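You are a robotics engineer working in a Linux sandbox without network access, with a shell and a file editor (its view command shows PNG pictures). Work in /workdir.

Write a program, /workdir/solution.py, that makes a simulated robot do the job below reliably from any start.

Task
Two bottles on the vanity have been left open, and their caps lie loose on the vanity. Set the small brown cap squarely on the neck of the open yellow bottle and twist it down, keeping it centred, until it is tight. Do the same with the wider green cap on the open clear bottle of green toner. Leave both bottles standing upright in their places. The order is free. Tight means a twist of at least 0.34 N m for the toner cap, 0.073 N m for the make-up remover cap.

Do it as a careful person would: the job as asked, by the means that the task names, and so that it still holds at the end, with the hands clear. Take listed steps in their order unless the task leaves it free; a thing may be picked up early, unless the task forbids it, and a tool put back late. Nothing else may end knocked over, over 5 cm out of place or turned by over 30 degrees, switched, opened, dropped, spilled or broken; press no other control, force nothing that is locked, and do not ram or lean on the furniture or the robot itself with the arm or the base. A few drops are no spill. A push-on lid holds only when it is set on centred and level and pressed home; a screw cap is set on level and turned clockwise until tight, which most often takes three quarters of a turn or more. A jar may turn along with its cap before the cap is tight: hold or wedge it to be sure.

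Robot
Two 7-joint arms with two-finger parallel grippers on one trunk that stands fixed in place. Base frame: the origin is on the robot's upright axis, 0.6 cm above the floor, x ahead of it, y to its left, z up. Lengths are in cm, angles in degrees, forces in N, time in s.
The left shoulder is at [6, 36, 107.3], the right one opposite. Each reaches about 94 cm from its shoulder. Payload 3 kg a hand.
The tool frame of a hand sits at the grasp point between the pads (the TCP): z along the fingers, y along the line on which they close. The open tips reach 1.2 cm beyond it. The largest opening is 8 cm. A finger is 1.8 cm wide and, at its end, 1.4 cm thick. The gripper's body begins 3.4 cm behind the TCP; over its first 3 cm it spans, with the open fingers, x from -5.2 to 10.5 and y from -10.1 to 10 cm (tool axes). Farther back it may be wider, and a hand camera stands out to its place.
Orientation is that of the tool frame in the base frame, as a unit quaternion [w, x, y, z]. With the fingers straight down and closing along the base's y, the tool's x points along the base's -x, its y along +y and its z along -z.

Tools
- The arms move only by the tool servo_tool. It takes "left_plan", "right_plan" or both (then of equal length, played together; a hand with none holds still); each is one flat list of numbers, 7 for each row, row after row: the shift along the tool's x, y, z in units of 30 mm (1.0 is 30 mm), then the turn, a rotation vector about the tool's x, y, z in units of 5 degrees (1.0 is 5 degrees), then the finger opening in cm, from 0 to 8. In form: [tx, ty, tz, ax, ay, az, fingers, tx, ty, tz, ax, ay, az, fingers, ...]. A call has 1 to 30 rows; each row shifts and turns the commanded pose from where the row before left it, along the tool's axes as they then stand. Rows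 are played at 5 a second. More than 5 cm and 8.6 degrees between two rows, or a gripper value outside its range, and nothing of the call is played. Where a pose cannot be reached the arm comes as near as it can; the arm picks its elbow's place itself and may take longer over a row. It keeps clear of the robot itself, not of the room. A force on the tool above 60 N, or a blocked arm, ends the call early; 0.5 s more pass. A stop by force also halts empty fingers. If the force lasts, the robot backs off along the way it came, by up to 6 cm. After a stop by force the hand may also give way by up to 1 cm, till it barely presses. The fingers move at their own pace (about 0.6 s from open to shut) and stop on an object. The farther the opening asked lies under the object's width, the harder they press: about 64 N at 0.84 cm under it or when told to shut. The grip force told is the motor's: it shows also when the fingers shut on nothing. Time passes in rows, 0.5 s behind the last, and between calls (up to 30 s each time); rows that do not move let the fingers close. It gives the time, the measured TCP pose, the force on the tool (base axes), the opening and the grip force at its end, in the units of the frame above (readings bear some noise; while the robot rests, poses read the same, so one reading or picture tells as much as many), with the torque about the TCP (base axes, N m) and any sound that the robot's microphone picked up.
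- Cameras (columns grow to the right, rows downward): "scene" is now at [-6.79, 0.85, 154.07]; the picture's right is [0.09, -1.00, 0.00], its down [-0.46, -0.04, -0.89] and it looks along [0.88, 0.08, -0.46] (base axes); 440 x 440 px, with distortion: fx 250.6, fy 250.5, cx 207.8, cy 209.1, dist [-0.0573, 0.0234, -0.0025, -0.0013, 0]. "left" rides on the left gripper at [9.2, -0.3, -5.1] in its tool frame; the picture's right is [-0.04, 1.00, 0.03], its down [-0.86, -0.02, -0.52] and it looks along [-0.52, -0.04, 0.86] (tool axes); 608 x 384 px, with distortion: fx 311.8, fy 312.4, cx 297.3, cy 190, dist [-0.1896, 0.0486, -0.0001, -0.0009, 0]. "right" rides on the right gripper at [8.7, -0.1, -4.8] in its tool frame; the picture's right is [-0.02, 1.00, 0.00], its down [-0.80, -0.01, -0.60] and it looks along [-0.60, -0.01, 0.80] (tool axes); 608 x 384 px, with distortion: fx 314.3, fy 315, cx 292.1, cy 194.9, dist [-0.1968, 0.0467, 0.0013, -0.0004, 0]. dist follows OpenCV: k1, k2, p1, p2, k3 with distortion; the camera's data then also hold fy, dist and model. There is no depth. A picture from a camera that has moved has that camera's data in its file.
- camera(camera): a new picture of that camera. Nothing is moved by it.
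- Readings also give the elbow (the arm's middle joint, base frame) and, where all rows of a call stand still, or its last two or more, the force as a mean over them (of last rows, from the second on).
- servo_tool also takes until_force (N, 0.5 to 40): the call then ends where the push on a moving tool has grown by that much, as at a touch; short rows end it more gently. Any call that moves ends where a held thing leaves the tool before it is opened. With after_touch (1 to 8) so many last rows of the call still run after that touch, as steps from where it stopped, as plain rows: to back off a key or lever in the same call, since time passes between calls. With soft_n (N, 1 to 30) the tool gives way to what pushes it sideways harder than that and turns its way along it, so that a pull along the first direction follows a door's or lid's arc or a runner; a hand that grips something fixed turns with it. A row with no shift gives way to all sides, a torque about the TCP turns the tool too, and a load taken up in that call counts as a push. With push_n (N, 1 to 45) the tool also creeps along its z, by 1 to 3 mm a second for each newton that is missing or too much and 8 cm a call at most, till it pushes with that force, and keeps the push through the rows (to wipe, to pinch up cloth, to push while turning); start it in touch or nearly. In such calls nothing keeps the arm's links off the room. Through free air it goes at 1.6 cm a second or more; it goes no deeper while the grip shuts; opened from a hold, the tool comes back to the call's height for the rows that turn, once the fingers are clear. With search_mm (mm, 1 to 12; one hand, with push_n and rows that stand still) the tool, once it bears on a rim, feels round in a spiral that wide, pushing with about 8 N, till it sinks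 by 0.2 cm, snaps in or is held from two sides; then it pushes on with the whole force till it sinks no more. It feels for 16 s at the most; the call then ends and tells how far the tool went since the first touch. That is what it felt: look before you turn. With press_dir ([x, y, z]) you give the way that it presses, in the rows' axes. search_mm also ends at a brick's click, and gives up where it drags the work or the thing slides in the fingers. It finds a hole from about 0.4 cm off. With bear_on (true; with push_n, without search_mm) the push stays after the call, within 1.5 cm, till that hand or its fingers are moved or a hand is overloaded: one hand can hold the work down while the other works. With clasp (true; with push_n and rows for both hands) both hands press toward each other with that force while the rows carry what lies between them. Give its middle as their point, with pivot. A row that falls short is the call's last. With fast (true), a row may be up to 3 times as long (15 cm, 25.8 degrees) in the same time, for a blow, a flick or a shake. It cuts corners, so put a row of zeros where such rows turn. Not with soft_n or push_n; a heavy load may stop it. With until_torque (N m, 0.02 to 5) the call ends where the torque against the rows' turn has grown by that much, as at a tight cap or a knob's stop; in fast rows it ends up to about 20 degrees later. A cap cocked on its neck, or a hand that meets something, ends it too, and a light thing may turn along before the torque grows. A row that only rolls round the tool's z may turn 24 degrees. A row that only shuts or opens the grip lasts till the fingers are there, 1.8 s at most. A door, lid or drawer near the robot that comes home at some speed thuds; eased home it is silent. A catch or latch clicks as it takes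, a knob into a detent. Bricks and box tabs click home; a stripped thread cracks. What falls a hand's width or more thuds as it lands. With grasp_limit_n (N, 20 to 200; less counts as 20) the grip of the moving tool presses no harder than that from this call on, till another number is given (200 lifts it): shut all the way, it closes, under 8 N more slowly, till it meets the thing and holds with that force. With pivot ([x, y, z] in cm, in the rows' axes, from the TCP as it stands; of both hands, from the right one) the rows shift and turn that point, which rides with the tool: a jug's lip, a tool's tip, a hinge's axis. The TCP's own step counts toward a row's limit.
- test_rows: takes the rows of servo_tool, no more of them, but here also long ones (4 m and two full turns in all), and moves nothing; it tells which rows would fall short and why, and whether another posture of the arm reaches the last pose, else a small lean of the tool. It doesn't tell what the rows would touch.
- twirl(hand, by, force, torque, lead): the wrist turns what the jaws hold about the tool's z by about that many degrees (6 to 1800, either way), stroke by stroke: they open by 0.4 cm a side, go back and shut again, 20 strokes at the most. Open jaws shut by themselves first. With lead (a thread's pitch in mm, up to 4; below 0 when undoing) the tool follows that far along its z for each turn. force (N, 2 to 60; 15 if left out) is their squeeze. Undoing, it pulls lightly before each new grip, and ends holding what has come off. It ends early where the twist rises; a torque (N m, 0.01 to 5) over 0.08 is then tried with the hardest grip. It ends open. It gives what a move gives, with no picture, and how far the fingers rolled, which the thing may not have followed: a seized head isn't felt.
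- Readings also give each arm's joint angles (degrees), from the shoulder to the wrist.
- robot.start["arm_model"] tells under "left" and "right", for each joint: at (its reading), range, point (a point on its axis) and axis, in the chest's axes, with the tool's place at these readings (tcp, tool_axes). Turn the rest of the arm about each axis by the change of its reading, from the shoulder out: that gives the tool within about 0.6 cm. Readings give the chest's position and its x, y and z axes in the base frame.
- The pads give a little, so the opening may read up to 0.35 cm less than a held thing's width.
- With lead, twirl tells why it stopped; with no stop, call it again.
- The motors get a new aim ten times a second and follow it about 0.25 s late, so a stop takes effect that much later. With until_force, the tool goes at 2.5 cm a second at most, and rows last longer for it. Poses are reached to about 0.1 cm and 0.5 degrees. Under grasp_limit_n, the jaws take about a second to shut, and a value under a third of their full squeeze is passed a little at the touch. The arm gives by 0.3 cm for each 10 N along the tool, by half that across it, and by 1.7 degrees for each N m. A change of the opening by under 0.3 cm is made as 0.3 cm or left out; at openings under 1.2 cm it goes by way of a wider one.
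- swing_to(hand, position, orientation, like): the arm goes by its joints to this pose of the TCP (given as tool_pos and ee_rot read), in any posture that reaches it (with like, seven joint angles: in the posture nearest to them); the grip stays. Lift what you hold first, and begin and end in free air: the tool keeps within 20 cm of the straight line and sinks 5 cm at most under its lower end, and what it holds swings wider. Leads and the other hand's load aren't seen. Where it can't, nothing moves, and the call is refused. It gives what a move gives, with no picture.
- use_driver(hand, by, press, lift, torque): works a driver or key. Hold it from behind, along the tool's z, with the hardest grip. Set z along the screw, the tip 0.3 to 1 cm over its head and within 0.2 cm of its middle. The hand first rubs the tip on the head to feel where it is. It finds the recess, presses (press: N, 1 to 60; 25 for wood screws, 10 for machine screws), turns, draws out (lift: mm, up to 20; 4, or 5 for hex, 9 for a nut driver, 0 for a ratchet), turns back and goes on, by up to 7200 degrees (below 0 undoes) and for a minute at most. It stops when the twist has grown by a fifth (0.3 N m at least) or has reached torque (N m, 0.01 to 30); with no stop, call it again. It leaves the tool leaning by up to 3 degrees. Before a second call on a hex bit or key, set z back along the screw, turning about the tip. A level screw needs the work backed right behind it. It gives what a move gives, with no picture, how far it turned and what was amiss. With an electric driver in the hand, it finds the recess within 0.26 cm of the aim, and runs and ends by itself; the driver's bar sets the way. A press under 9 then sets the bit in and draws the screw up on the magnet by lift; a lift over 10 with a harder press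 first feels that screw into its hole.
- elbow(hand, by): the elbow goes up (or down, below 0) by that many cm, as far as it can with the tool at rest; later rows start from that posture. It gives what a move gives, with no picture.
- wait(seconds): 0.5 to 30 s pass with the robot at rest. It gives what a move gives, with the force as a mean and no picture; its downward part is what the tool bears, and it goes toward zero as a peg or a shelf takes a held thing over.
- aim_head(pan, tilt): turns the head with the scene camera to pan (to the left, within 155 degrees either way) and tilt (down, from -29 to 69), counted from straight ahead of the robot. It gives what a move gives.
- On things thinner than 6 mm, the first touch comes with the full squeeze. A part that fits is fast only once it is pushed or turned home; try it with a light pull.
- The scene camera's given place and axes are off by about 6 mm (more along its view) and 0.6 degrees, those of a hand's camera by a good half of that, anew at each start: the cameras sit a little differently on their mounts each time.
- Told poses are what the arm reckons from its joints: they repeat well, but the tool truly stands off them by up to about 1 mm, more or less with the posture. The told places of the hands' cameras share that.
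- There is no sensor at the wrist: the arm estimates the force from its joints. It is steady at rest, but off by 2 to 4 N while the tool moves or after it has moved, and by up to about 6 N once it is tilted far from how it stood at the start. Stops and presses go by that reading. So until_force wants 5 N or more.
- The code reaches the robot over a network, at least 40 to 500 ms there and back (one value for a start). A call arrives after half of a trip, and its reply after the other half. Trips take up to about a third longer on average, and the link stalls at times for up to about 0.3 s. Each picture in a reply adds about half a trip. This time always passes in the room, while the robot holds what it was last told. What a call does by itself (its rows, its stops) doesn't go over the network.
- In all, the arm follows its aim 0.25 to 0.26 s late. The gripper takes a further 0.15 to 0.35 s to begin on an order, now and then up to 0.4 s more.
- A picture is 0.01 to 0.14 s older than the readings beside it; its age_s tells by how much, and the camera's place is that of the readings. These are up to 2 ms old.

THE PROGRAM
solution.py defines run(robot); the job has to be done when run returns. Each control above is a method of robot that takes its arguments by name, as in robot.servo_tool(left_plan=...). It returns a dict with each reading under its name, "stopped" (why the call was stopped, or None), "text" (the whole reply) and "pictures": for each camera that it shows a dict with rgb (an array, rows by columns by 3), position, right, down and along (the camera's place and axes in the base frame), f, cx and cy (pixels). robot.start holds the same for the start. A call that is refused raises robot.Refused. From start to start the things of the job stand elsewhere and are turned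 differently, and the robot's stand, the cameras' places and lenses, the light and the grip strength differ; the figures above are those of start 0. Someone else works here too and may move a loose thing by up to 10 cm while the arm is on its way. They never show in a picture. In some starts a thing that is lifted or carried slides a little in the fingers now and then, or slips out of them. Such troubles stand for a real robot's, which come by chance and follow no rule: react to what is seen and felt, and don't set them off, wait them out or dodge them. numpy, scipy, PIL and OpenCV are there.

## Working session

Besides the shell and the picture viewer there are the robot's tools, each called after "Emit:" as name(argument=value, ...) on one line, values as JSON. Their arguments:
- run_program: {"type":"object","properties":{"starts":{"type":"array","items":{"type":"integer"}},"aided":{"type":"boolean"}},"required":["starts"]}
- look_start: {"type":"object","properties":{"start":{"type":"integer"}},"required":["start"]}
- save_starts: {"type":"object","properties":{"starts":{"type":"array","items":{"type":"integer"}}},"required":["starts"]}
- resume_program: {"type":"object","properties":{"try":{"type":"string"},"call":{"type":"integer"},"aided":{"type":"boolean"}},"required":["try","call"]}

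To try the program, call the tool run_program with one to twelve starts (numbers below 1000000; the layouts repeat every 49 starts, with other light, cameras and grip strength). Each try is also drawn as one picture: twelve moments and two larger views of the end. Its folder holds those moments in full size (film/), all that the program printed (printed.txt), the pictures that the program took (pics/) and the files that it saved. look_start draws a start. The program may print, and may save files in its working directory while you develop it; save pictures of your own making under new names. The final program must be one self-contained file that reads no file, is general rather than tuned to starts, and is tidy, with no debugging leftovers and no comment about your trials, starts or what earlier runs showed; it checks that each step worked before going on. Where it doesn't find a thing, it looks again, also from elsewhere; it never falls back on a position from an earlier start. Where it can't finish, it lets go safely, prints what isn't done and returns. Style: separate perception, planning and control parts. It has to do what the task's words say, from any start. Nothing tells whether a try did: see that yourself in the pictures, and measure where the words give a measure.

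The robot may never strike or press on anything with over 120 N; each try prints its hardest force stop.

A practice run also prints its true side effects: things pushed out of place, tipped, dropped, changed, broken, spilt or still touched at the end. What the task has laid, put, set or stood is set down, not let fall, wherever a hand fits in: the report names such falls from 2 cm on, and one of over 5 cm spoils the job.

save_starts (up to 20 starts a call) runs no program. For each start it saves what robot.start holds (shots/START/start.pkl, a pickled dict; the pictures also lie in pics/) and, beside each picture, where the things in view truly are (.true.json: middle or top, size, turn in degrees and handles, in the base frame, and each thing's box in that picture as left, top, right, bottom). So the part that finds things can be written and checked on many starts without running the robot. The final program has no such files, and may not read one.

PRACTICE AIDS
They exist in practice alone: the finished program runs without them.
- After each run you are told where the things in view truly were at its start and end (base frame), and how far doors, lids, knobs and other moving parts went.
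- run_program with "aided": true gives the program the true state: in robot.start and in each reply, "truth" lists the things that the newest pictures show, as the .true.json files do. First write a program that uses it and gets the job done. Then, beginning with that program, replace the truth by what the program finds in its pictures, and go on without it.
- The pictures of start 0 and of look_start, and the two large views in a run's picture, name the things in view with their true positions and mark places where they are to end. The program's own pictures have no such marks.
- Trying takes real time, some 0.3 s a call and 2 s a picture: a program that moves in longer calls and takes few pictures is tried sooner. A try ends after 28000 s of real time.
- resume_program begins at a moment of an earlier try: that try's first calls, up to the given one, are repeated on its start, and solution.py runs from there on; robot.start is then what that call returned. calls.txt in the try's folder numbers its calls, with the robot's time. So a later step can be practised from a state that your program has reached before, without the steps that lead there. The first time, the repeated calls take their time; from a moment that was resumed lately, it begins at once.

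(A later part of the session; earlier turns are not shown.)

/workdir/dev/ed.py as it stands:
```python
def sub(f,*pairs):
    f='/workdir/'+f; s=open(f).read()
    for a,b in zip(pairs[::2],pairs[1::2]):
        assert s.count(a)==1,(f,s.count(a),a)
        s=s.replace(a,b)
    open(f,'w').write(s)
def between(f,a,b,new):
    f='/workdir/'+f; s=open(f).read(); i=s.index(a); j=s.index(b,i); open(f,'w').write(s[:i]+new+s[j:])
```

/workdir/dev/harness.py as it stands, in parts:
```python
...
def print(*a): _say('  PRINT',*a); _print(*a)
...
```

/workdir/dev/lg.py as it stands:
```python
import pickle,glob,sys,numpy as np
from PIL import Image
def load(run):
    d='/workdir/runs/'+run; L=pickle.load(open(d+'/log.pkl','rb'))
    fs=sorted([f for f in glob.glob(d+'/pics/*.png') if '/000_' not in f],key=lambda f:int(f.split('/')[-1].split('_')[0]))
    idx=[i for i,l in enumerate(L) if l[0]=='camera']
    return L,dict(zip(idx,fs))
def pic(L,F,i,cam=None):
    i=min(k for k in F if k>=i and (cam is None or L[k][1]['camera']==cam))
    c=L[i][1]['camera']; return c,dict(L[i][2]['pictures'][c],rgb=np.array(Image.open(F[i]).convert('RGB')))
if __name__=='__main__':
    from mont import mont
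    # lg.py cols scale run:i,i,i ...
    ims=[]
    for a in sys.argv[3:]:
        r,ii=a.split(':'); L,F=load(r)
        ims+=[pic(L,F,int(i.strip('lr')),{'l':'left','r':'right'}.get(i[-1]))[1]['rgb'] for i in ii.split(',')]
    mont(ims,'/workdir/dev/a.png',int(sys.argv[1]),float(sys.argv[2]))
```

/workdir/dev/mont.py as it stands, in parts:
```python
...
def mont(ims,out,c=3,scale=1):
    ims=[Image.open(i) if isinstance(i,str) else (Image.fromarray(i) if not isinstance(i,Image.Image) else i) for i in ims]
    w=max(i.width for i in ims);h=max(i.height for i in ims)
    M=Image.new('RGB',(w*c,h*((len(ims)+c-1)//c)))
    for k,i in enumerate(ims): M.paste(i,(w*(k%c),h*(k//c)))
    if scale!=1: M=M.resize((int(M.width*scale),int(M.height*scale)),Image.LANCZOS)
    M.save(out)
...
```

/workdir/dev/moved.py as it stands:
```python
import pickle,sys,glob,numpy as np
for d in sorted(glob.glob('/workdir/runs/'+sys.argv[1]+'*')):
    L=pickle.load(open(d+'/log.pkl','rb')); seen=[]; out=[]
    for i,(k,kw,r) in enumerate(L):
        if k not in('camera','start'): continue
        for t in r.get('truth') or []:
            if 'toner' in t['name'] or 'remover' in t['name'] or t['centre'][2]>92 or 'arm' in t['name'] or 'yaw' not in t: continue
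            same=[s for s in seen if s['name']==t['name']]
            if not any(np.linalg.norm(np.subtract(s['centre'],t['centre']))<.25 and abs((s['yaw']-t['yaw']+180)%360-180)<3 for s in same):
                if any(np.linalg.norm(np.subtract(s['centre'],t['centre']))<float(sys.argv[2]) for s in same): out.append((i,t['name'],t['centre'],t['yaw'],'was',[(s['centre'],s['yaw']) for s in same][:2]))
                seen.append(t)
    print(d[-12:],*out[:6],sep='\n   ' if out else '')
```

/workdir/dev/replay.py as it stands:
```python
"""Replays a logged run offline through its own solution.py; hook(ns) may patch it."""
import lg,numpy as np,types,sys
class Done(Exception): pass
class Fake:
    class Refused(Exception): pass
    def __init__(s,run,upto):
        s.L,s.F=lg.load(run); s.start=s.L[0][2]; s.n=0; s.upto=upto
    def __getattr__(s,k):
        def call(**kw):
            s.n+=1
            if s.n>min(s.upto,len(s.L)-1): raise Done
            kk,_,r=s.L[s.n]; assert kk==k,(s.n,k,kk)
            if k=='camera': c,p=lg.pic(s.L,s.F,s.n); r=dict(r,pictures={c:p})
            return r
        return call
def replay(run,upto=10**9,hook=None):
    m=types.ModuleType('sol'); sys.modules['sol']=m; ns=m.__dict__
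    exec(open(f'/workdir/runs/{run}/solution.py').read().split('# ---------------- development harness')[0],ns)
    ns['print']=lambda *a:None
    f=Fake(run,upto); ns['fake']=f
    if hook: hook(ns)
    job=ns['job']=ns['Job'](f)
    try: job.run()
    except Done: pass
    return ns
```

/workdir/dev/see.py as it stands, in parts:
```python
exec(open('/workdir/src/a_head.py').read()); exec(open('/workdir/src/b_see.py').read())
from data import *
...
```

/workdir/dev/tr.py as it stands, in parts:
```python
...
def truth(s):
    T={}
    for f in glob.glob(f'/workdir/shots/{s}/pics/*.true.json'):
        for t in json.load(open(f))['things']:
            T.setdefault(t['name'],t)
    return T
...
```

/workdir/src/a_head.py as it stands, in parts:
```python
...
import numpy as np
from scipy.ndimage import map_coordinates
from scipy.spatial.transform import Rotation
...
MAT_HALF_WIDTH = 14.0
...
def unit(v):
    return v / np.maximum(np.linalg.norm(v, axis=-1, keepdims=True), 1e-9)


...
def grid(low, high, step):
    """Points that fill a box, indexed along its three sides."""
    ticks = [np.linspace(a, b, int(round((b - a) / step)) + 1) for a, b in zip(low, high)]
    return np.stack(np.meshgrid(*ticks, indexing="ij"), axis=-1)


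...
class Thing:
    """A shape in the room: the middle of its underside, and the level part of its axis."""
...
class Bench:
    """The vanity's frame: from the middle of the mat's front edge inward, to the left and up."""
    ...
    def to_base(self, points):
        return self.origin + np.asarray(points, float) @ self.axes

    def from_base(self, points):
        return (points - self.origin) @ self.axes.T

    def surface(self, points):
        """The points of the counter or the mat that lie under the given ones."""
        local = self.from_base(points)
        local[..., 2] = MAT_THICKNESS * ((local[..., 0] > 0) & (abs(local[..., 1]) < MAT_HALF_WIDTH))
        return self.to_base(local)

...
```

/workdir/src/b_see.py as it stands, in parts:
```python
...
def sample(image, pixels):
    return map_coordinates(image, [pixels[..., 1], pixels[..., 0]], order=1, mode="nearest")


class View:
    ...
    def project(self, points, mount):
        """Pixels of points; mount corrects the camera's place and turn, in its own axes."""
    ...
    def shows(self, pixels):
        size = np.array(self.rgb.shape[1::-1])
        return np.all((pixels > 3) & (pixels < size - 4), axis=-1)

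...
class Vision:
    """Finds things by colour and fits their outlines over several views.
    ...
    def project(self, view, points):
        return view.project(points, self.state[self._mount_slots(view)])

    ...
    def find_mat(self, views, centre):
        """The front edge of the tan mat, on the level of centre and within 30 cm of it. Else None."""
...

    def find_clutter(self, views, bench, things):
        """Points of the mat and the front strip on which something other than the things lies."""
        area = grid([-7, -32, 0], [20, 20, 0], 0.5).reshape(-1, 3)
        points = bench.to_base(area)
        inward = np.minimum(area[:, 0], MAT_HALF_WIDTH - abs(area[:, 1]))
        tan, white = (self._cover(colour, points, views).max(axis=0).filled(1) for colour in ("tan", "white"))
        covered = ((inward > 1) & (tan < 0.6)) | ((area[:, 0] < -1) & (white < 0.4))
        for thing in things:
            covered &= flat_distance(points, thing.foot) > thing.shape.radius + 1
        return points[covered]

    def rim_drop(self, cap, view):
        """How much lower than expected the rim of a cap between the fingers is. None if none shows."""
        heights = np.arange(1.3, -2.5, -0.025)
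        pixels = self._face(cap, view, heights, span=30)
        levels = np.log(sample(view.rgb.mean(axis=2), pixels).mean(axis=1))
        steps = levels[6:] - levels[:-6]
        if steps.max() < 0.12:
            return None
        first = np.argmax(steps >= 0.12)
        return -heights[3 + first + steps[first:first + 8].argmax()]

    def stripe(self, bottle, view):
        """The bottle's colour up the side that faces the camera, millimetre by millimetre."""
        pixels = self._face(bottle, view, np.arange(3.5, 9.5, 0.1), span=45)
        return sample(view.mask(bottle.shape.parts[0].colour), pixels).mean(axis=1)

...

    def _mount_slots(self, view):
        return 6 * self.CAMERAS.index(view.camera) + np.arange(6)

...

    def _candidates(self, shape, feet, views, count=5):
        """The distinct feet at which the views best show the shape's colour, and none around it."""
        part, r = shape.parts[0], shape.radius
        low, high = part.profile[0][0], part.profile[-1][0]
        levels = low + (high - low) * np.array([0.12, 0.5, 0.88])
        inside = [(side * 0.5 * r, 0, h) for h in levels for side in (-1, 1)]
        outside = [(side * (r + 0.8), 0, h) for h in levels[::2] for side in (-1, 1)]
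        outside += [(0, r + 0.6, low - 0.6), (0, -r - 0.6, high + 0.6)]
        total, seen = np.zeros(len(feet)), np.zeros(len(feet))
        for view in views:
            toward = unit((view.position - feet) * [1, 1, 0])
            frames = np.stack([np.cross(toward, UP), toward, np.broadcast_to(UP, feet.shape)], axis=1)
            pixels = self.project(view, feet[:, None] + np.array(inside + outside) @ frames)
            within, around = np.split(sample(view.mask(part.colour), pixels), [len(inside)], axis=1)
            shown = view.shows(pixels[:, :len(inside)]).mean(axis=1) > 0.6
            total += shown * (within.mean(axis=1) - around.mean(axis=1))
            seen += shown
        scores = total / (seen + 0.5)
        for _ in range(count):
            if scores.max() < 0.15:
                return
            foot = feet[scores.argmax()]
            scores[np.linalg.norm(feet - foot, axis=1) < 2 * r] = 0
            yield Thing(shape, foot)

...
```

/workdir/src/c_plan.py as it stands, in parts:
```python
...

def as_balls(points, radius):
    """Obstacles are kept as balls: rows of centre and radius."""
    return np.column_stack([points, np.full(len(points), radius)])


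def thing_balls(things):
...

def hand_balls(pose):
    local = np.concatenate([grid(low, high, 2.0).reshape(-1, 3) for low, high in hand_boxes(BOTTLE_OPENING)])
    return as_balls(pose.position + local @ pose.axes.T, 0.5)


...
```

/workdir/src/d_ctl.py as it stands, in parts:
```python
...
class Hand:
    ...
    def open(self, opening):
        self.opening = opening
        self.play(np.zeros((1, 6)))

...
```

View /workdir/dev/a.png

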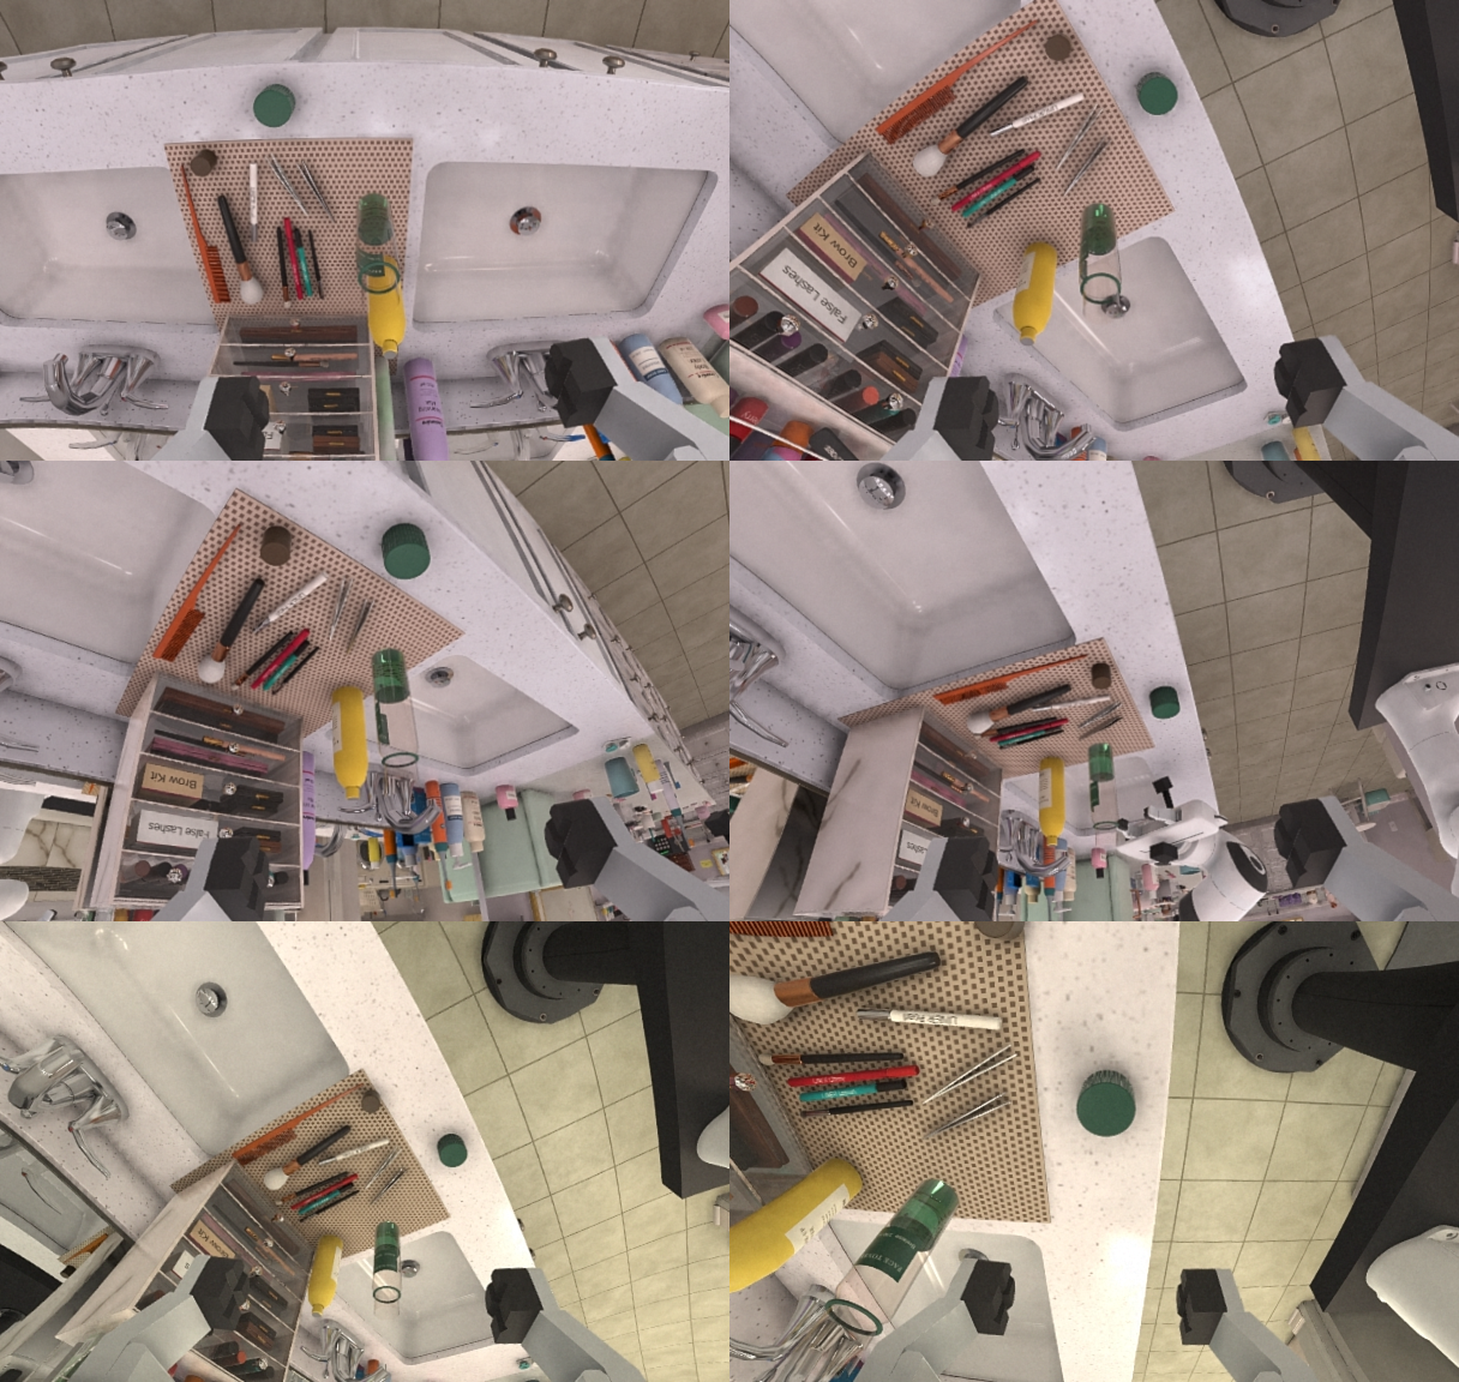

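```bash
cd /workdir/dev; sed -n 141,420p ../runs/015_start84/trace.txt | grep -E "carry|set_down|TRUE make-up remover bottle|SLIDE|grasp_limit" | cut -c1-120 | head -90; python3 moved.py 015_start84 2.2
```

```text
     TRUE make-up remover bottle [76.0, -0.5, 93.0] 34.0 0
207 300.9 bring/take_bottle L [75.87 -0.39 95.48] F [-3.6 -0.4  1.3] g 4.21 {'grasp_limit_n': 40}  
210 304.2 bring/carry L [75.87 -0.53 97.81] F [-3.8 -0.8 -0.9] g 4.02   
     TRUE make-up remover bottle [75.9, -0.6, 93.4] 35.0 0
213 307.2 bring/set_down L [75.87 -0.56 97.46] F [-4.1 -1.3  2.7] g 4.02 {'until_force': 6}  STOP the force on the tool 
214 308.8 bring/set_down L [75.87 -0.56 97.46] F [-3.9 -1.2  2.4] g 4.02 {'until_force': 6}  STOP the force on the tool 
215 309.9 set_down/release_bottle L [75.87 -0.56 97.45] F [-4.1 -0.8  2.3] g 5.54   
216 312.4 set_down/release_bottle L [72.07  5.35 97.78] F [-2.3 -0.1  1.6] g 5.54   
     TRUE make-up remover bottle [75.9, -0.7, 93.0] 35.0 0
233 327.8 bring/take_bottle L [75.79 -0.66 95.49] F [-2.7  0.9  2.3] g 4.21 {'grasp_limit_n': 40}  
236 330.2 bring/carry L [75.79 -0.67 97.87] F [-2.6 -0.2 -1.6] g 4.17   
     TRUE make-up remover bottle [75.9, -0.7, 95.4] 39.0 1
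239 333.3 bring/carry L [71.66 -0.25 97.91] F [-1.4 -0.3 -0.3] g 4.17   
     TRUE make-up remover bottle [71.7, -0.3, 95.3] 31.0 2
242 337.0 bring/carry L [67.66  0.15 97.99] F [-1.2  0.8  4.5] g 3.67   
     TRUE make-up remover bottle [67.4, 0.9, 93.1] 28.0 3
245 339.6 bring/set_down L [67.68  0.11 97.99] F [-2.   0.3  2.6] g 3.67 {'until_force': 6}  STOP the force on the tool 
246 340.8 set_down/release_bottle L [67.68  0.11 97.97] F [-2.5  0.6  1.5] g 5.54   
247 343.2 set_down/release_bottle L [64.71  6.47 98.24] F [-2.5 -1.1  1.1] g 5.54   
     TRUE make-up remover bottle [67.7, 0.8, 93.0] 28.0 0
264 358.4 bring/take_bottle L [67.64  0.84 95.58] F [-3.5  0.6  1. ] g 4.21 {'grasp_limit_n': 40}  
267 361.5 bring/carry L [67.6   0.82 97.82] F [-3.6 -0.3 -1.3] g 3.94   
     TRUE make-up remover bottle [67.6, 0.8, 93.2] 31.0 1
270 364.3 bring/set_down L [67.6   0.79 97.67] F [-3.7  0.   1.1] g 3.94 {'until_force': 6}  STOP the force on the tool 
271 365.5 set_down/release_bottle L [67.6   0.79 97.67] F [-3.5 -0.2  1.2] g 5.54   
272 367.9 set_down/release_bottle L [64.63  7.16 97.89] F [-4.  -0.8  2.6] g 5.54   
     TRUE make-up remover bottle [67.5, 0.7, 93.0] 31.0 0
289 383.0 bring/take_bottle L [67.38  0.66 95.59] F [-3.7 -0.6  0.9] g 4.21 {'grasp_limit_n': 40}  
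292 385.4 bring/carry L [67.36  0.75 97.83] F [-3.1 -0.3 -1.7] g 4.21   
     TRUE make-up remover bottle [67.4, 0.8, 95.3] 31.0 1
295 388.2 bring/carry L [63.44  1.11 97.92] F [-2.5 -0.1 -1.3] g 4.17   
     TRUE make-up remover bottle [63.4, 1.1, 95.4] 30.0 0
298 391.1 bring/carry L [59.45  1.48 97.85] F [-1.   0.1 -0.5] g 4.17   
     TRUE make-up remover bottle [59.5, 1.5, 95.3] 31.0 1
301 393.5 bring/carry L [57.52  1.45 97.87] F [-2.1  0.7 -0.5] g 4.17   
     TRUE make-up remover bottle [57.5, 1.5, 95.3] 31.0 1
304 399.8 bring/set_down L [57.47  1.42 95.34] F [-2.5  0.2  2.5] g 4.17 {'until_force': 6}  STOP the force on the tool 
305 401.1 set_down/release_bottle L [57.47  1.42 95.34] F [-2.2  0.2  2.4] g 5.5   
306 403.5 set_down/release_bottle L [54.58  7.75 95.62] F [-3.4  0.   1.2] g 5.5   
     TRUE make-up remover bottle [57.5, 1.4, 92.8] 31.0 0
323 418.7 close_bottle/take_bottle L [57.39  1.38 95.39] F [-2.7 -0.1  1.6] g 4.21 {'grasp_limit_n': 40}  
346 449.8 close_bottle/pick_cap R [ 60.94 -19.7   87.23] F [ 0.4 -0.3  0.8] g 2.5 {'grasp_limit_n': 25}  
384 537.5 bring/carry L [57.37  1.42 97.82] F [-2.7 -0.7 -1. ] g 4.17   
     TRUE make-up remover bottle [57.4, 1.4, 95.3] 31.0 1
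387 540.0 bring/carry L [59.43  1.14 97.9 ] F [-4.   1.1  0.1] g 4.17   
     TRUE make-up remover bottle [59.5, 1.1, 95.3] 31.0 0
390 542.8 bring/carry L [63.4   0.74 97.78] F [-3.8  0.   0.1] g 4.17   
     TRUE make-up remover bottle [63.5, 0.8, 95.3] 31.0 0
393 545.8 bring/carry L [67.42  0.35 97.78] F [-3.  -0.4 -0.9] g 4.17   
     TRUE make-up remover bottle [67.4, 0.4, 95.2] 31.0 0
396 548.9 bring/carry L [71.39 -0.1  97.84] F [-5.1  0.6  0.2] g 4.17   
     TRUE make-up remover bottle [71.4, -0.1, 95.2] 33.0 0
399 551.9 bring/carry L [75.53 -0.48 97.79] F [-4.   0.1  0. ] g 4.17   
     TRUE make-up remover bottle [75.5, -0.5, 95.2] 40.0 0
402 554.7 bring/carry L [79.45 -0.92 97.88] F [-3.1  0.5 -1.1] g 4.17   
     TRUE make-up remover bottle [79.4, -0.9, 95.3] 43.0 1
405 560.4 bring/set_down L [79.42 -0.89 95.63] F [-3.3 -0.3  2.1] g 4.17 {'until_force': 6}  STOP the force on the tool 
406 561.4 set_down/release_bottle L [79.43 -0.89 95.63] F [-3.3 -0.3  2.3] g 5.5   
407 563.8 set_down/release_bottle L [75.45  4.82 95.91] F [-2.7 -0.8  1. ] g 5.5   
     TRUE make-up remover bottle [79.5, -1.0, 93.0] 43.0 0
427 588.8 bring/take_bottle L [ 53.81 -29.69  96.71] F [-3.   0.6  1.2] g 4.17 {'grasp_limit_n': 40}  
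430 591.6 bring/carry L [ 53.72 -29.79  99.31] F [-4.   1.  -0.3] g 4.17   
433 594.6 bring/carry L [ 54.54 -25.42  99.2 ] F [-3.9 -0.8 -0.7] g 4.17   
436 597.8 bring/carry L [ 55.26 -21.12  99.35] F [-3.3 -0.3  1. ] g 4.17   
439 600.8 bring/carry L [ 56.05 -16.86  99.23] F [-1.9 -0.4  0.9] g 4.17   
442 603.8 bring/carry L [ 56.7  -12.6   99.29] F [-3.8 -0.6  1.3] g 4.17   
445 606.9 bring/carry L [57.4  -8.34 99.22] F [-2.7 -0.5  0. ] g 4.17   
448 609.9 bring/carry L [58.24 -4.05 99.23] F [-3.8  0.1  0.7] g 4.17   
451 612.9 bring/carry L [58.89  0.24 99.27] F [-3.5 -0.4  0.7] g 4.17   
     SLIDE 0.30000000000000004
454 615.7 bring/carry L [62.58 -0.21 99.28] F [-3.4 -0.6  0.2] g 4.17   
     SLIDE 0.30000000000000004
457 618.5 bring/carry L [66.24 -0.53 99.27] F [-3.5  0.7  0.7] g 4.17   
     SLIDE 0.30000000000000004
460 621.5 bring/carry L [69.91 -1.04 99.31] F [-4.  -0.1  0.8] g 4.17   
     SLIDE 0.2
463 627.6 bring/set_down L [69.95 -0.99 96.97] F [-2.9  0.4  2.7] g 4.17 {'until_force': 6}  STOP the force on the tool 
464 629.2 set_down/release_bottle L [69.95 -0.99 96.97] F [-3.1  0.4  2.6] g 5.46   
465 631.6 set_down/release_bottle L [66.96  5.42 97.31] F [-1.9 -1.   2. ] g 5.46   
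/015_start84
   (244, 'tweezers', [67.1, -8.7, 86.0], -157.0, 'was', [([66.9, -7.4, 85.9], -163.0), ([65.5, -10.7, 85.9], -161.0)])
```

```bash
cd /workdir/dev; cat t9.py; cat mont.py; nproc; free -g | head -2
```

```text
from replay import *
import glob
from multiprocessing import Pool
np.set_printoptions(suppress=True,precision=2,linewidth=200)
def one(run):
    out=[run]
    def hook(ns):
        V=ns['Vision']; rd=V.rim_drop
        def f(self,cap,view):
            r=rd(self,cap,view); fk=ns['fake']
            t=[t for t in fk.L[fk.n][2]['truth'] if t['name']=={'g':'toner cap','b':'make-up remover cap'}[cap.shape.name[0]]][0]
            ax=ns['job'].right.pose.axes
            s='  %s %d true %s t%d rim %.2f'%(cap.shape.name[0],fk.n,(t['centre']-cap.point(cap.shape.height/2))@ax,t['tilt'],r)
            g=ns['Thing'](cap.shape,cap.foot-[0,0,r])
            for lean in(0,5):
                (c,),sup=self._fit([g],[view],(.7,.7,.7),lean)
                s+=' | %s t%.1f s%.2f'%((c.point(cap.shape.height/2)-cap.point(cap.shape.height/2))@ax,c.tilt,sup[0,0])
            if fk.L[fk.n-2][1].get('push_n') is None: out.append(s)
            return r
        V.rim_drop=f
    ns=replay(run,hook=hook); w=ns['job'].world
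    return '\n'.join(out),w.bench.from_base(w.clutter),[w.bench.from_base(h) for h in ns['job'].homes.values()]
runs=[d.split('/')[-1] for d in sorted(glob.glob('/workdir/runs/015_*'))]+['014_start26']
with Pool(2) as p: R=p.map(one,runs)
import cv2
from mont import mont
ims=[]
for (s,c,h),r in zip(R,runs):
    print(s); im=np.full((280,440,3),255,np.uint8); P=lambda q:(int(170-q[1]*8),int(205-q[0]*8))
    cv2.rectangle(im,P((0,14)),P((30,-14)),(200,170,120))
    for q in c: cv2.circle(im,P(q),2,(0,0,0),-1)
    for q in h: cv2.circle(im,P(q),17,(0,150,0),1)
    cv2.putText(im,r,(290,20),0,.5,(255,0,0)); ims.append(im)
mont(ims[:12],'a.png',4,.9)
import sys,glob
from PIL import Image
def mont(ims,out,c=3,scale=1):
    ims=[Image.open(i) if isinstance(i,str) else (Image.fromarray(i) if not isinstance(i,Image.Image) else i) for i in ims]
    w=max(i.width for i in ims);h=max(i.height for i in ims)
    M=Image.new('RGB',(w*c,h*((len(ims)+c-1)//c)))
    for k,i in enumerate(ims): M.paste(i,(w*(k%c),h*(k//c)))
    if scale!=1: M=M.resize((int(M.width*scale),int(M.height*scale)),Image.LANCZOS)
    M.save(out)
if __name__=='__main__':
    mont(sys.argv[4:],sys.argv[1],int(sys.argv[2]),float(sys.argv[3]))
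2
               total        used        free      shared  buff/cache   available
Mem:               3           0           3           0           0           3
```

```bash
cd /workdir/dev; cat > cache_survey.py <<'E'
from replay import *
import glob,pickle,os,sys
from multiprocessing import Pool
os.makedirs('sv',exist_ok=True)
def one(run):
    out={}
    def hook(ns):
        V=ns['Vision']; vw=V.view; pics=[]
        def view(self,c,p): pics.append((c,p)); return vw(self,c,p)
        V.view=view
        def fc(self,views,bench,things):
            fk=ns['fake']; truth=[]
            for k,kw,r in fk.L[:fk.n+1]:
                for t in r.get('truth') or []:
                    if not any(s['name']==t['name'] and np.allclose(s['centre'],t['centre'],atol=.3) for s in truth): truth.append(t)
            out.update(pics=pics,state=self.state,info=self.information,bench=(bench.origin,bench.yaw),things=[(t.shape.name,t.foot) for t in things],truth=truth); raise Done
        V.find_clutter=fc
    replay(run,hook=hook); pickle.dump(out,open(f'sv/{run}.pkl','wb')); return run
if __name__=='__main__':
    runs=[d.split('/')[-1] for d in sorted(glob.glob('/workdir/runs/'+sys.argv[1]+'_*'))]
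    with Pool(2) as p: print(p.map(one,runs))
E
time python3 cache_survey.py 015; du -sh sv
```

```text
['015_start16', '015_start20', '015_start24', '015_start29', '015_start3', '015_start31', '015_start53', '015_start62', '015_start72', '015_start77', '015_start79', '015_start84']
49M	sv
real	0m33.460s
user	1m1.711s
sys	0m1.215s
```

```bash
cd /workdir/dev; cat > sv.py <<'E'
import pickle,glob,sys,types,numpy as np
def src():
    m=types.ModuleType('sol'); sys.modules['sol']=m
    exec(''.join(open(f'/workdir/src/{f}.py').read() for f in('a_head','b_see','c_plan','d_ctl')),m.__dict__); return m
S=src()
def runs(): return sorted(glob.glob('/workdir/dev/sv/*.pkl'))
def load(f):
    d=pickle.load(open(f,'rb')); V=S.Vision(); views=[V.view(c,p) for c,p in d['pics']]; V.state=d['state']; V.information=d['info']
    sh={s.name:s for s in S.SHAPES}
    return V,views,S.Bench(*d['bench']),[S.Thing(sh[n],f) for n,f in d['things']],d['truth']
E
cat > t10.py <<'E'
from sv import *
import cv2
from mont import mont
ims=[]
for f in runs():
    V,views,B,things,truth=load(f)
    area=S.grid([-7,-17,.6],[22,17,.6],0.125)[::-1,::-1,0]; pts=B.to_base(area)
    L=[]
    for v in views:
        px=V.project(v,pts); rgb=cv2.GaussianBlur(v.rgb,(0,0),1.2)
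        c=np.stack([S.sample(rgb[...,i],px) for i in range(3)],-1)
        ok=v.shows(px)
        for t in things:
            for b in S.thing_balls([t]):
                ray=S.unit(pts-v.position); d=b[:3]-v.position
                ok&=np.linalg.norm(np.cross(ray,d),axis=-1)>b[3]+.3
        L.append(np.where(ok[...,None],c,np.nan))
    L=np.array(L); ch=np.nanmedian(np.log(L[...,0]/L[...,2]),0); m=np.nanmedian(L,0)
    ref=np.nanmedian(ch[(area[...,0]>1)&(abs(area[...,1])<13)]); print(f[-16:],round(ref,2))
    ims+=[np.nan_to_num(np.clip(m*200,0,255)).astype(np.uint8),np.nan_to_num(np.clip(ch/ref*128,0,255)).astype(np.uint8)[...,None].repeat(3,2)]
mont(ims,'a.png',6,1)
E
python3 t10.py 2>&1 | grep -v -i warn
```

```text
  L=np.array(L); ch=np.nanmedian(np.log(L[...,0]/L[...,2]),0); m=np.nanmedian(L,0)
/015_start16.pkl 0.3
/015_start20.pkl 0.26
/015_start24.pkl 0.24
/015_start29.pkl 0.25
v/015_start3.pkl 0.26
/015_start31.pkl 0.26
/015_start53.pkl 0.27
/015_start62.pkl 0.3
/015_start72.pkl 0.26
/015_start77.pkl 0.22
/015_start79.pkl 0.27
/015_start84.pkl 0.24
```

View /workdir/dev/a.png

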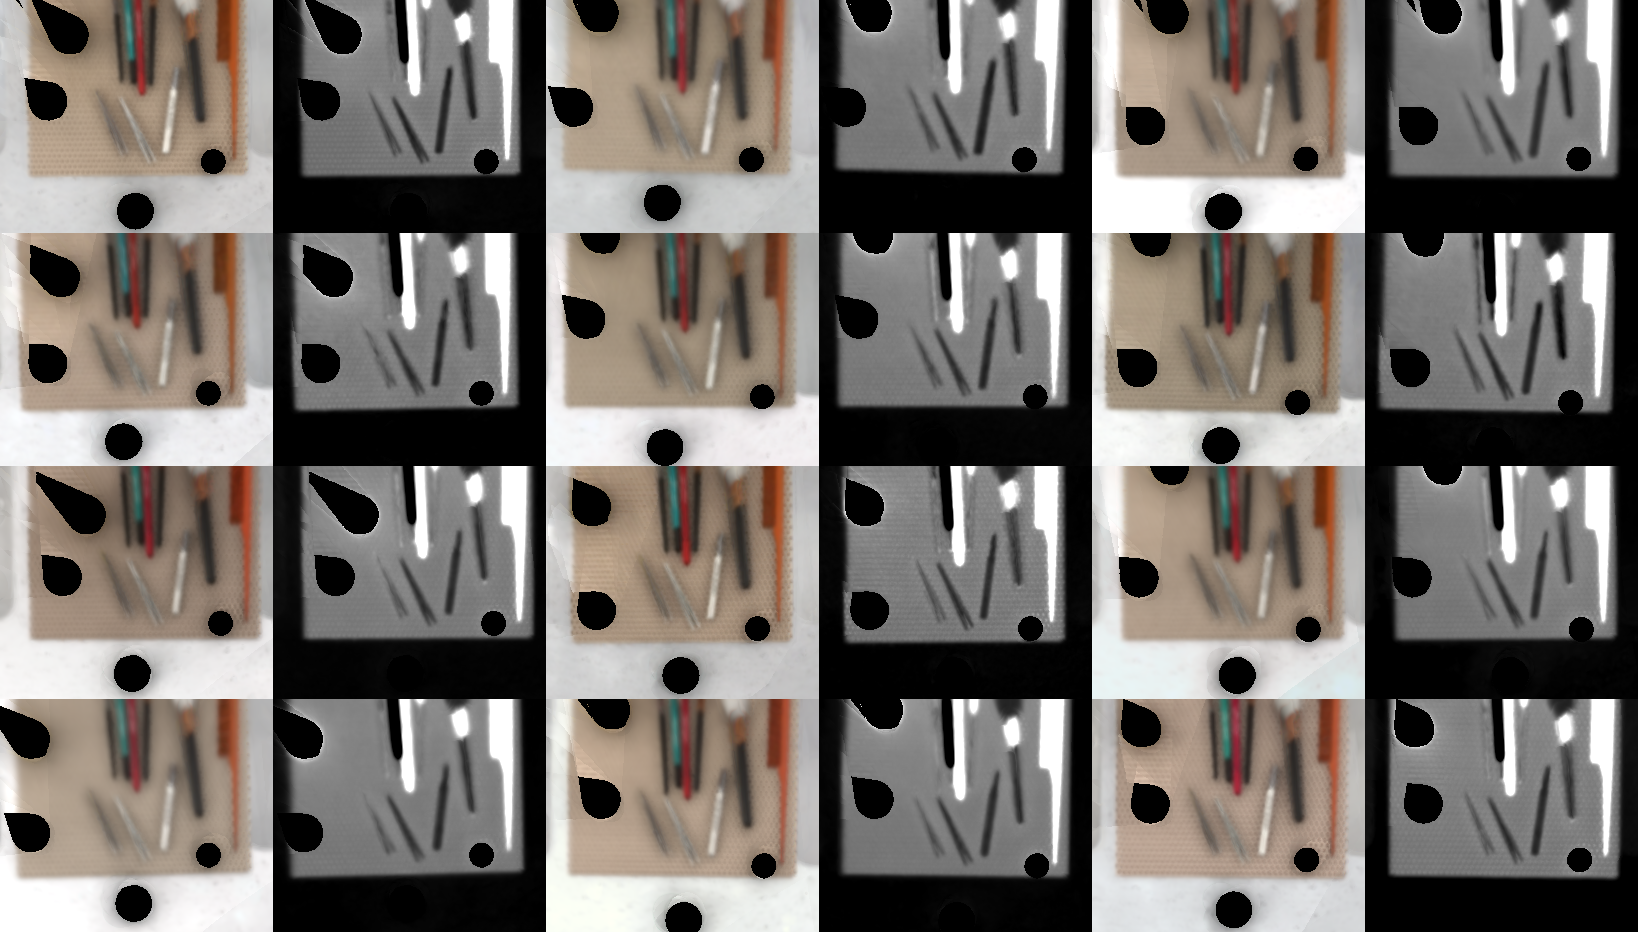

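```bash
cd /workdir/dev; cat > e1.py <<'E'
from ed import *
between('src/b_see.py','    def find_clutter(','    def rim_drop(','''    def find_clutter(self, views, bench, things):
        """Points of the mat and the front strip on which something other than the things lies."""
        area = grid([-7, -32, 0.6], [22, 20, 0.6], 0.25).reshape(-1, 3)
        points = bench.to_base(area)
        colours = []
        for view in views:
            pixels, rgb = self.project(view, points), cv2.GaussianBlur(view.rgb, (0, 0), 1.2)
            rays, hidden = unit(points - view.position), ~view.shows(pixels)
            for ball in thing_balls(things):
                hidden |= np.linalg.norm(np.cross(rays, ball[:3] - view.position), axis=1) < ball[3] + 0.8
            colours.append([np.ma.array(np.log(sample(rgb[..., i], pixels)), mask=hidden) for i in range(3)])
        red, green, blue = np.ma.median(np.ma.array([np.ma.array(rgb) for rgb in colours]), axis=0)
        on_mat = (area[:, 0] > 1.2) & (abs(area[:, 1]) < MAT_HALF_WIDTH - 1.5)
        covered = np.zeros(len(area), bool)
        for ground in (on_mat, area[:, 0] < -1.5):
            warmer, brighter = (value - np.ma.median(value[ground]) for value in (red - blue, green))
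            covered |= ground & ((abs(warmer) > 0.07) | (brighter < -0.35)).filled(False)
        return bench.surface(points[covered])

''')
between('src/b_see.py','    def stripe(','    def _mount_slots(','')
s=open('/workdir/src/c_plan.py').read(); i=s.index('def as_balls'); j=s.index('def hand_balls'); blk=s[i:j]
open('/workdir/src/c_plan.py','w').write(s[:i]+s[j:])
open('/workdir/src/a_head.py','a').write(blk)
E
python3 e1.py; tail -25 ../src/a_head.py
cat > t11.py <<'E'
from sv import *
import cv2,time
from mont import mont
ims=[]
for f in runs():
    V,views,B,things,truth=load(f)
    t=time.time(); B2=V.find_mat(views,B.origin); t1=time.time()-t
    mat=[t for t in truth if 'mat' in t['name']]
    print(f[-16:],B.yaw,B2.yaw,B.from_base(B2.origin).round(1),[(B.from_base(np.array(m['centre'])).round(1),B2.from_base(np.array(m['centre'])).round(1),m['yaw'],m.get('size')) for m in mat])
    B=B2; t=time.time(); c=B.from_base(V.find_clutter(views,B,things)); print('   ',round(t1,1),round(time.time()-t,1),len(c))
    im=np.full((280,440,3),255,np.uint8); P=lambda q:(int(170-q[1]*8),int(205-q[0]*8))
    cv2.rectangle(im,P((0,14)),P((30,-14)),(200,170,120))
    for q in c: cv2.circle(im,P(q),1,(0,0,0),-1)
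    for t in things: cv2.circle(im,P(B.from_base(t.foot)),int(8*t.shape.radius),(0,150,0),1)
    cv2.putText(im,f[-12:-4],(320,20),0,.5,(255,0,0)); ims.append(im)
mont(ims,'a.png',4,.9)
E
python3 t11.py
```

```text
        """The points of the counter or the mat that lie under the given ones."""
        local = self.from_base(points)
        local[..., 2] = MAT_THICKNESS * ((local[..., 0] > 0) & (abs(local[..., 1]) < MAT_HALF_WIDTH))
        return self.to_base(local)

    def levelled(self, things):
        """The same frame at the height that things standing on it show."""
        rises = [thing.foot[2] - self.surface(thing.foot)[2] for thing in things]
        return replace(self, origin=self.origin + np.median(rises or [0.0]) * UP)


def as_balls(points, radius):
    """Obstacles are kept as balls: rows of centre and radius."""
    return np.column_stack([points, np.full(len(points), radius)])


def thing_balls(things):
    balls = [np.zeros((0, 4))]
    for thing in things:
        r = thing.shape.radius
        heights = np.linspace(0.4 * r, thing.shape.height - 0.6 * r, 12)
        balls.append(as_balls(thing.point(heights[:, None]), r))
    return np.concatenate(balls)


/015_start16.pkl 0 0 [0. 0. 0.] []
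    0.6 0.2 2364
/015_start20.pkl -4 -5 [0.5 0.5 0. ] []
    0.5 0.2 2384
/015_start24.pkl -5 -5 [ 0.  -0.5  0. ] []
    0.6 0.2 2258
/015_start29.pkl -1 0 [0. 0. 0.] []
    0.5 0.2 2343
v/015_start3.pkl 0 0 [0.5 0.  0. ] []
    0.6 0.2 2491
/015_start31.pkl 0 -1 [0. 0. 0.] []
    0.6 0.2 2631
/015_start53.pkl 2 2 [0.5 0.  0. ] []
    0.6 0.2 1981
/015_start62.pkl -3 -3 [0. 0. 0.] []
    0.6 0.2 2473
/015_start72.pkl -2 -2 [ 0.5 -0.5  0. ] []
    0.5 0.2 2440
/015_start77.pkl 5 7 [ 0.  -0.5  0. ] []
    0.5 0.2 2124
/015_start79.pkl 4 3 [0. 0. 0.] []
    0.6 0.2 2347
/015_start84.pkl -6 -7 [-0. -1.  0.] []
    0.5 0.2 2369
```

View /workdir/dev/a.png

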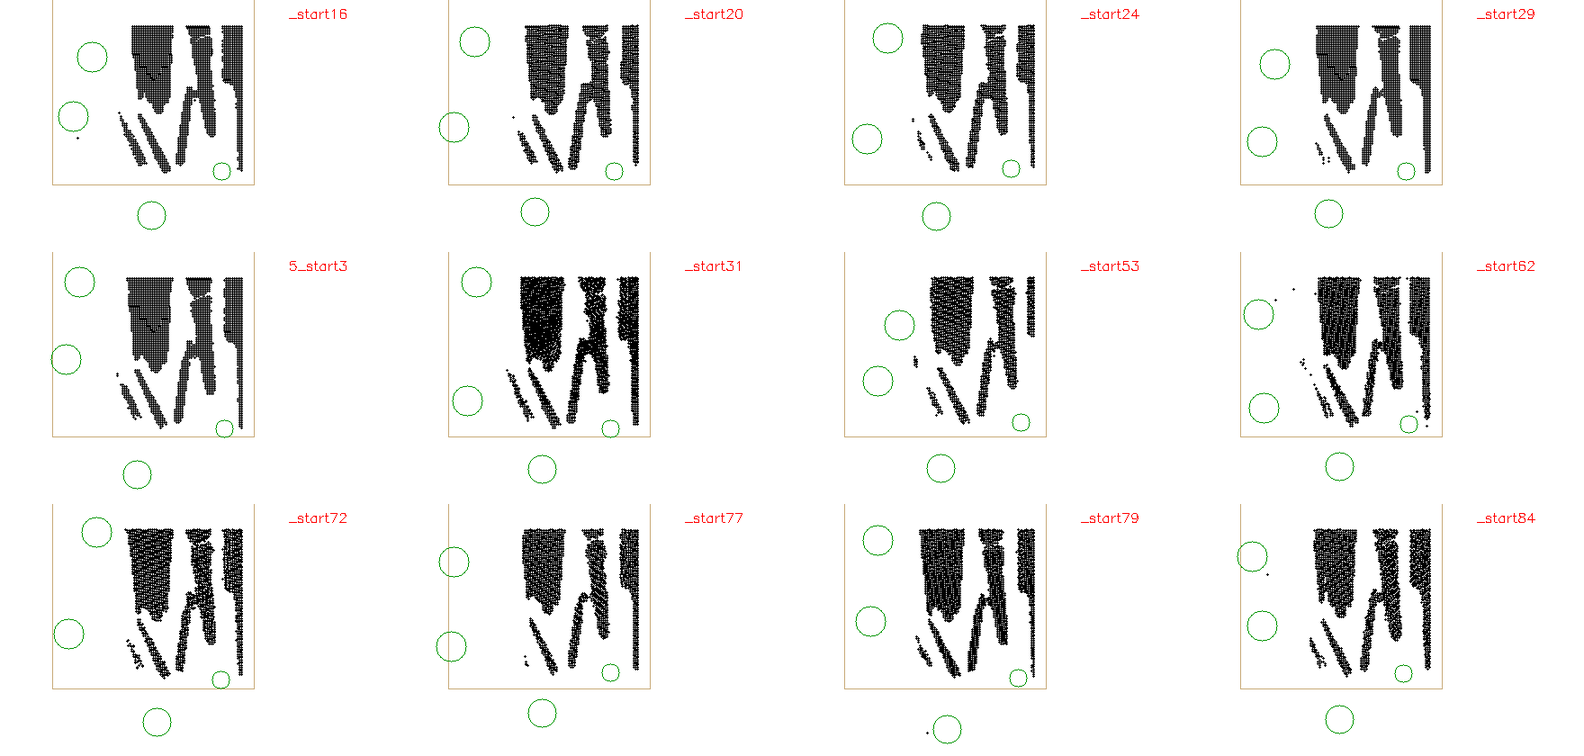

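```bash
cd /workdir/dev; cat > e1.py <<'E'
from ed import *
between('src/b_see.py','    def find_clutter(','    def rim_drop(','''    def find_clutter(self, views, bench, things):
        """Points of the mat and the front strip on which something other than the things lies."""
        area = grid([-7, -32, 0.6], [22, 20, 0.6], 0.25)[:, :, 0]
        points = bench.to_base(area)
        red, green, blue = np.ma.log(self._colours(points, views, things))
        on_mat = (area[..., 0] > 1.2) & (abs(area[..., 1]) < MAT_HALF_WIDTH - 1.5)
        covered = np.zeros_like(on_mat)
        for ground, tolerance in ((on_mat, 1.0), (area[..., 0] < -1.5, 2.0)):
            warmer, brighter = (value - np.ma.median(value[ground]) for value in (red - blue, green))
            oddness = np.maximum(warmer / 0.14, -warmer / 0.065 + abs(brighter) / 0.35)
            covered |= ground & (oddness.filled(0) > tolerance)
        covered = cv2.morphologyEx(covered.astype(np.uint8), cv2.MORPH_OPEN, np.ones((2, 2))) > 0
        return bench.surface(points[::2, ::2][covered[::2, ::2]])

''')
sub('src/b_see.py','''    def _candidates(self''','''    def _colours(self, points, views, things):
        """Red, green and blue at the points: the median of the views in which no thing hides them."""
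        colours = []
        for view in views:
            pixels, rgb = self.project(view, points), cv2.GaussianBlur(view.rgb, (0, 0), 1.2)
            rays, hidden = unit(points - view.position), ~view.shows(pixels)
            for ball in thing_balls(things):
                hidden |= np.linalg.norm(np.cross(rays, ball[:3] - view.position), axis=-1) < ball[3] + 0.8
            colours.append(np.ma.array([sample(rgb[..., i], pixels) for i in range(3)], mask=[hidden] * 3))
        return np.ma.median(np.ma.stack(colours), axis=0)

    def _candidates(self''',
"cv2.morphologyEx(covered.astype(np.uint8), cv2.MORPH_OPEN, np.ones((2, 2))) > 0","binary_opening(covered, np.ones((2, 2)))")
sub('src/a_head.py','import map_coordinates','import binary_opening, map_coordinates')
E
python3 e1.py; sed -i 's/P(q),1,(0,0,0)/P(q),2,(0,0,0)/' t11.py; python3 t11.py | tail -4
```

```text
/015_start79.pkl 4 3 [0. 0. 0.] []
    0.5 0.2 552
/015_start84.pkl -6 -7 [-0. -1.  0.] []
    0.5 0.2 562
```

View /workdir/dev/a.png

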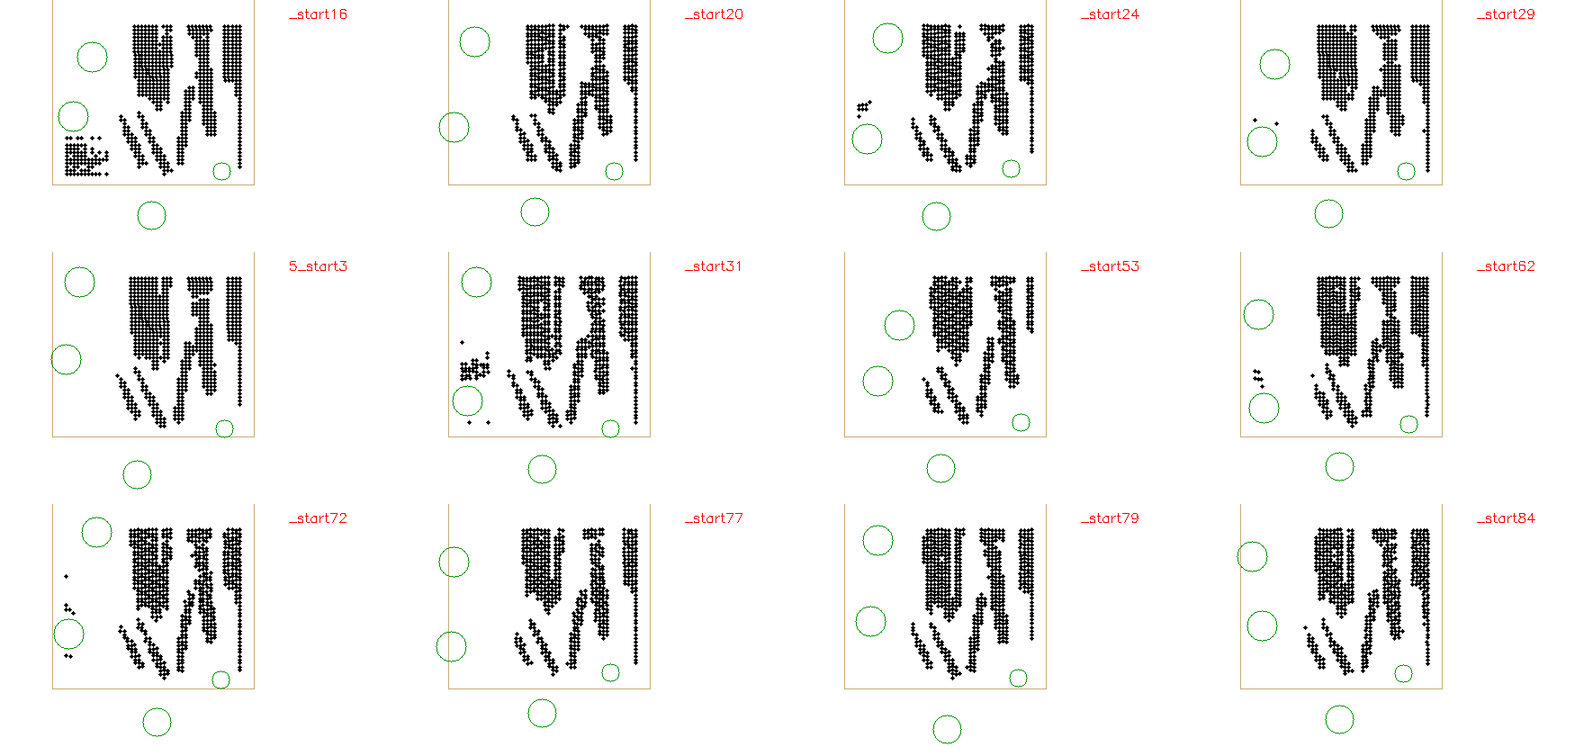

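```bash
cd /workdir/dev; python3 - <<'E'
from ed import *
sub('src/b_see.py','''np.maximum(warmer / 0.14, -warmer / 0.065 + abs(brighter) / 0.35)''','''np.maximum(warmer / 0.14, -warmer / 0.08 + np.maximum(-brighter, 0) / 0.3)''')
E
python3 t11.py | tail -1
```

```text
    0.5 0.2 566
```

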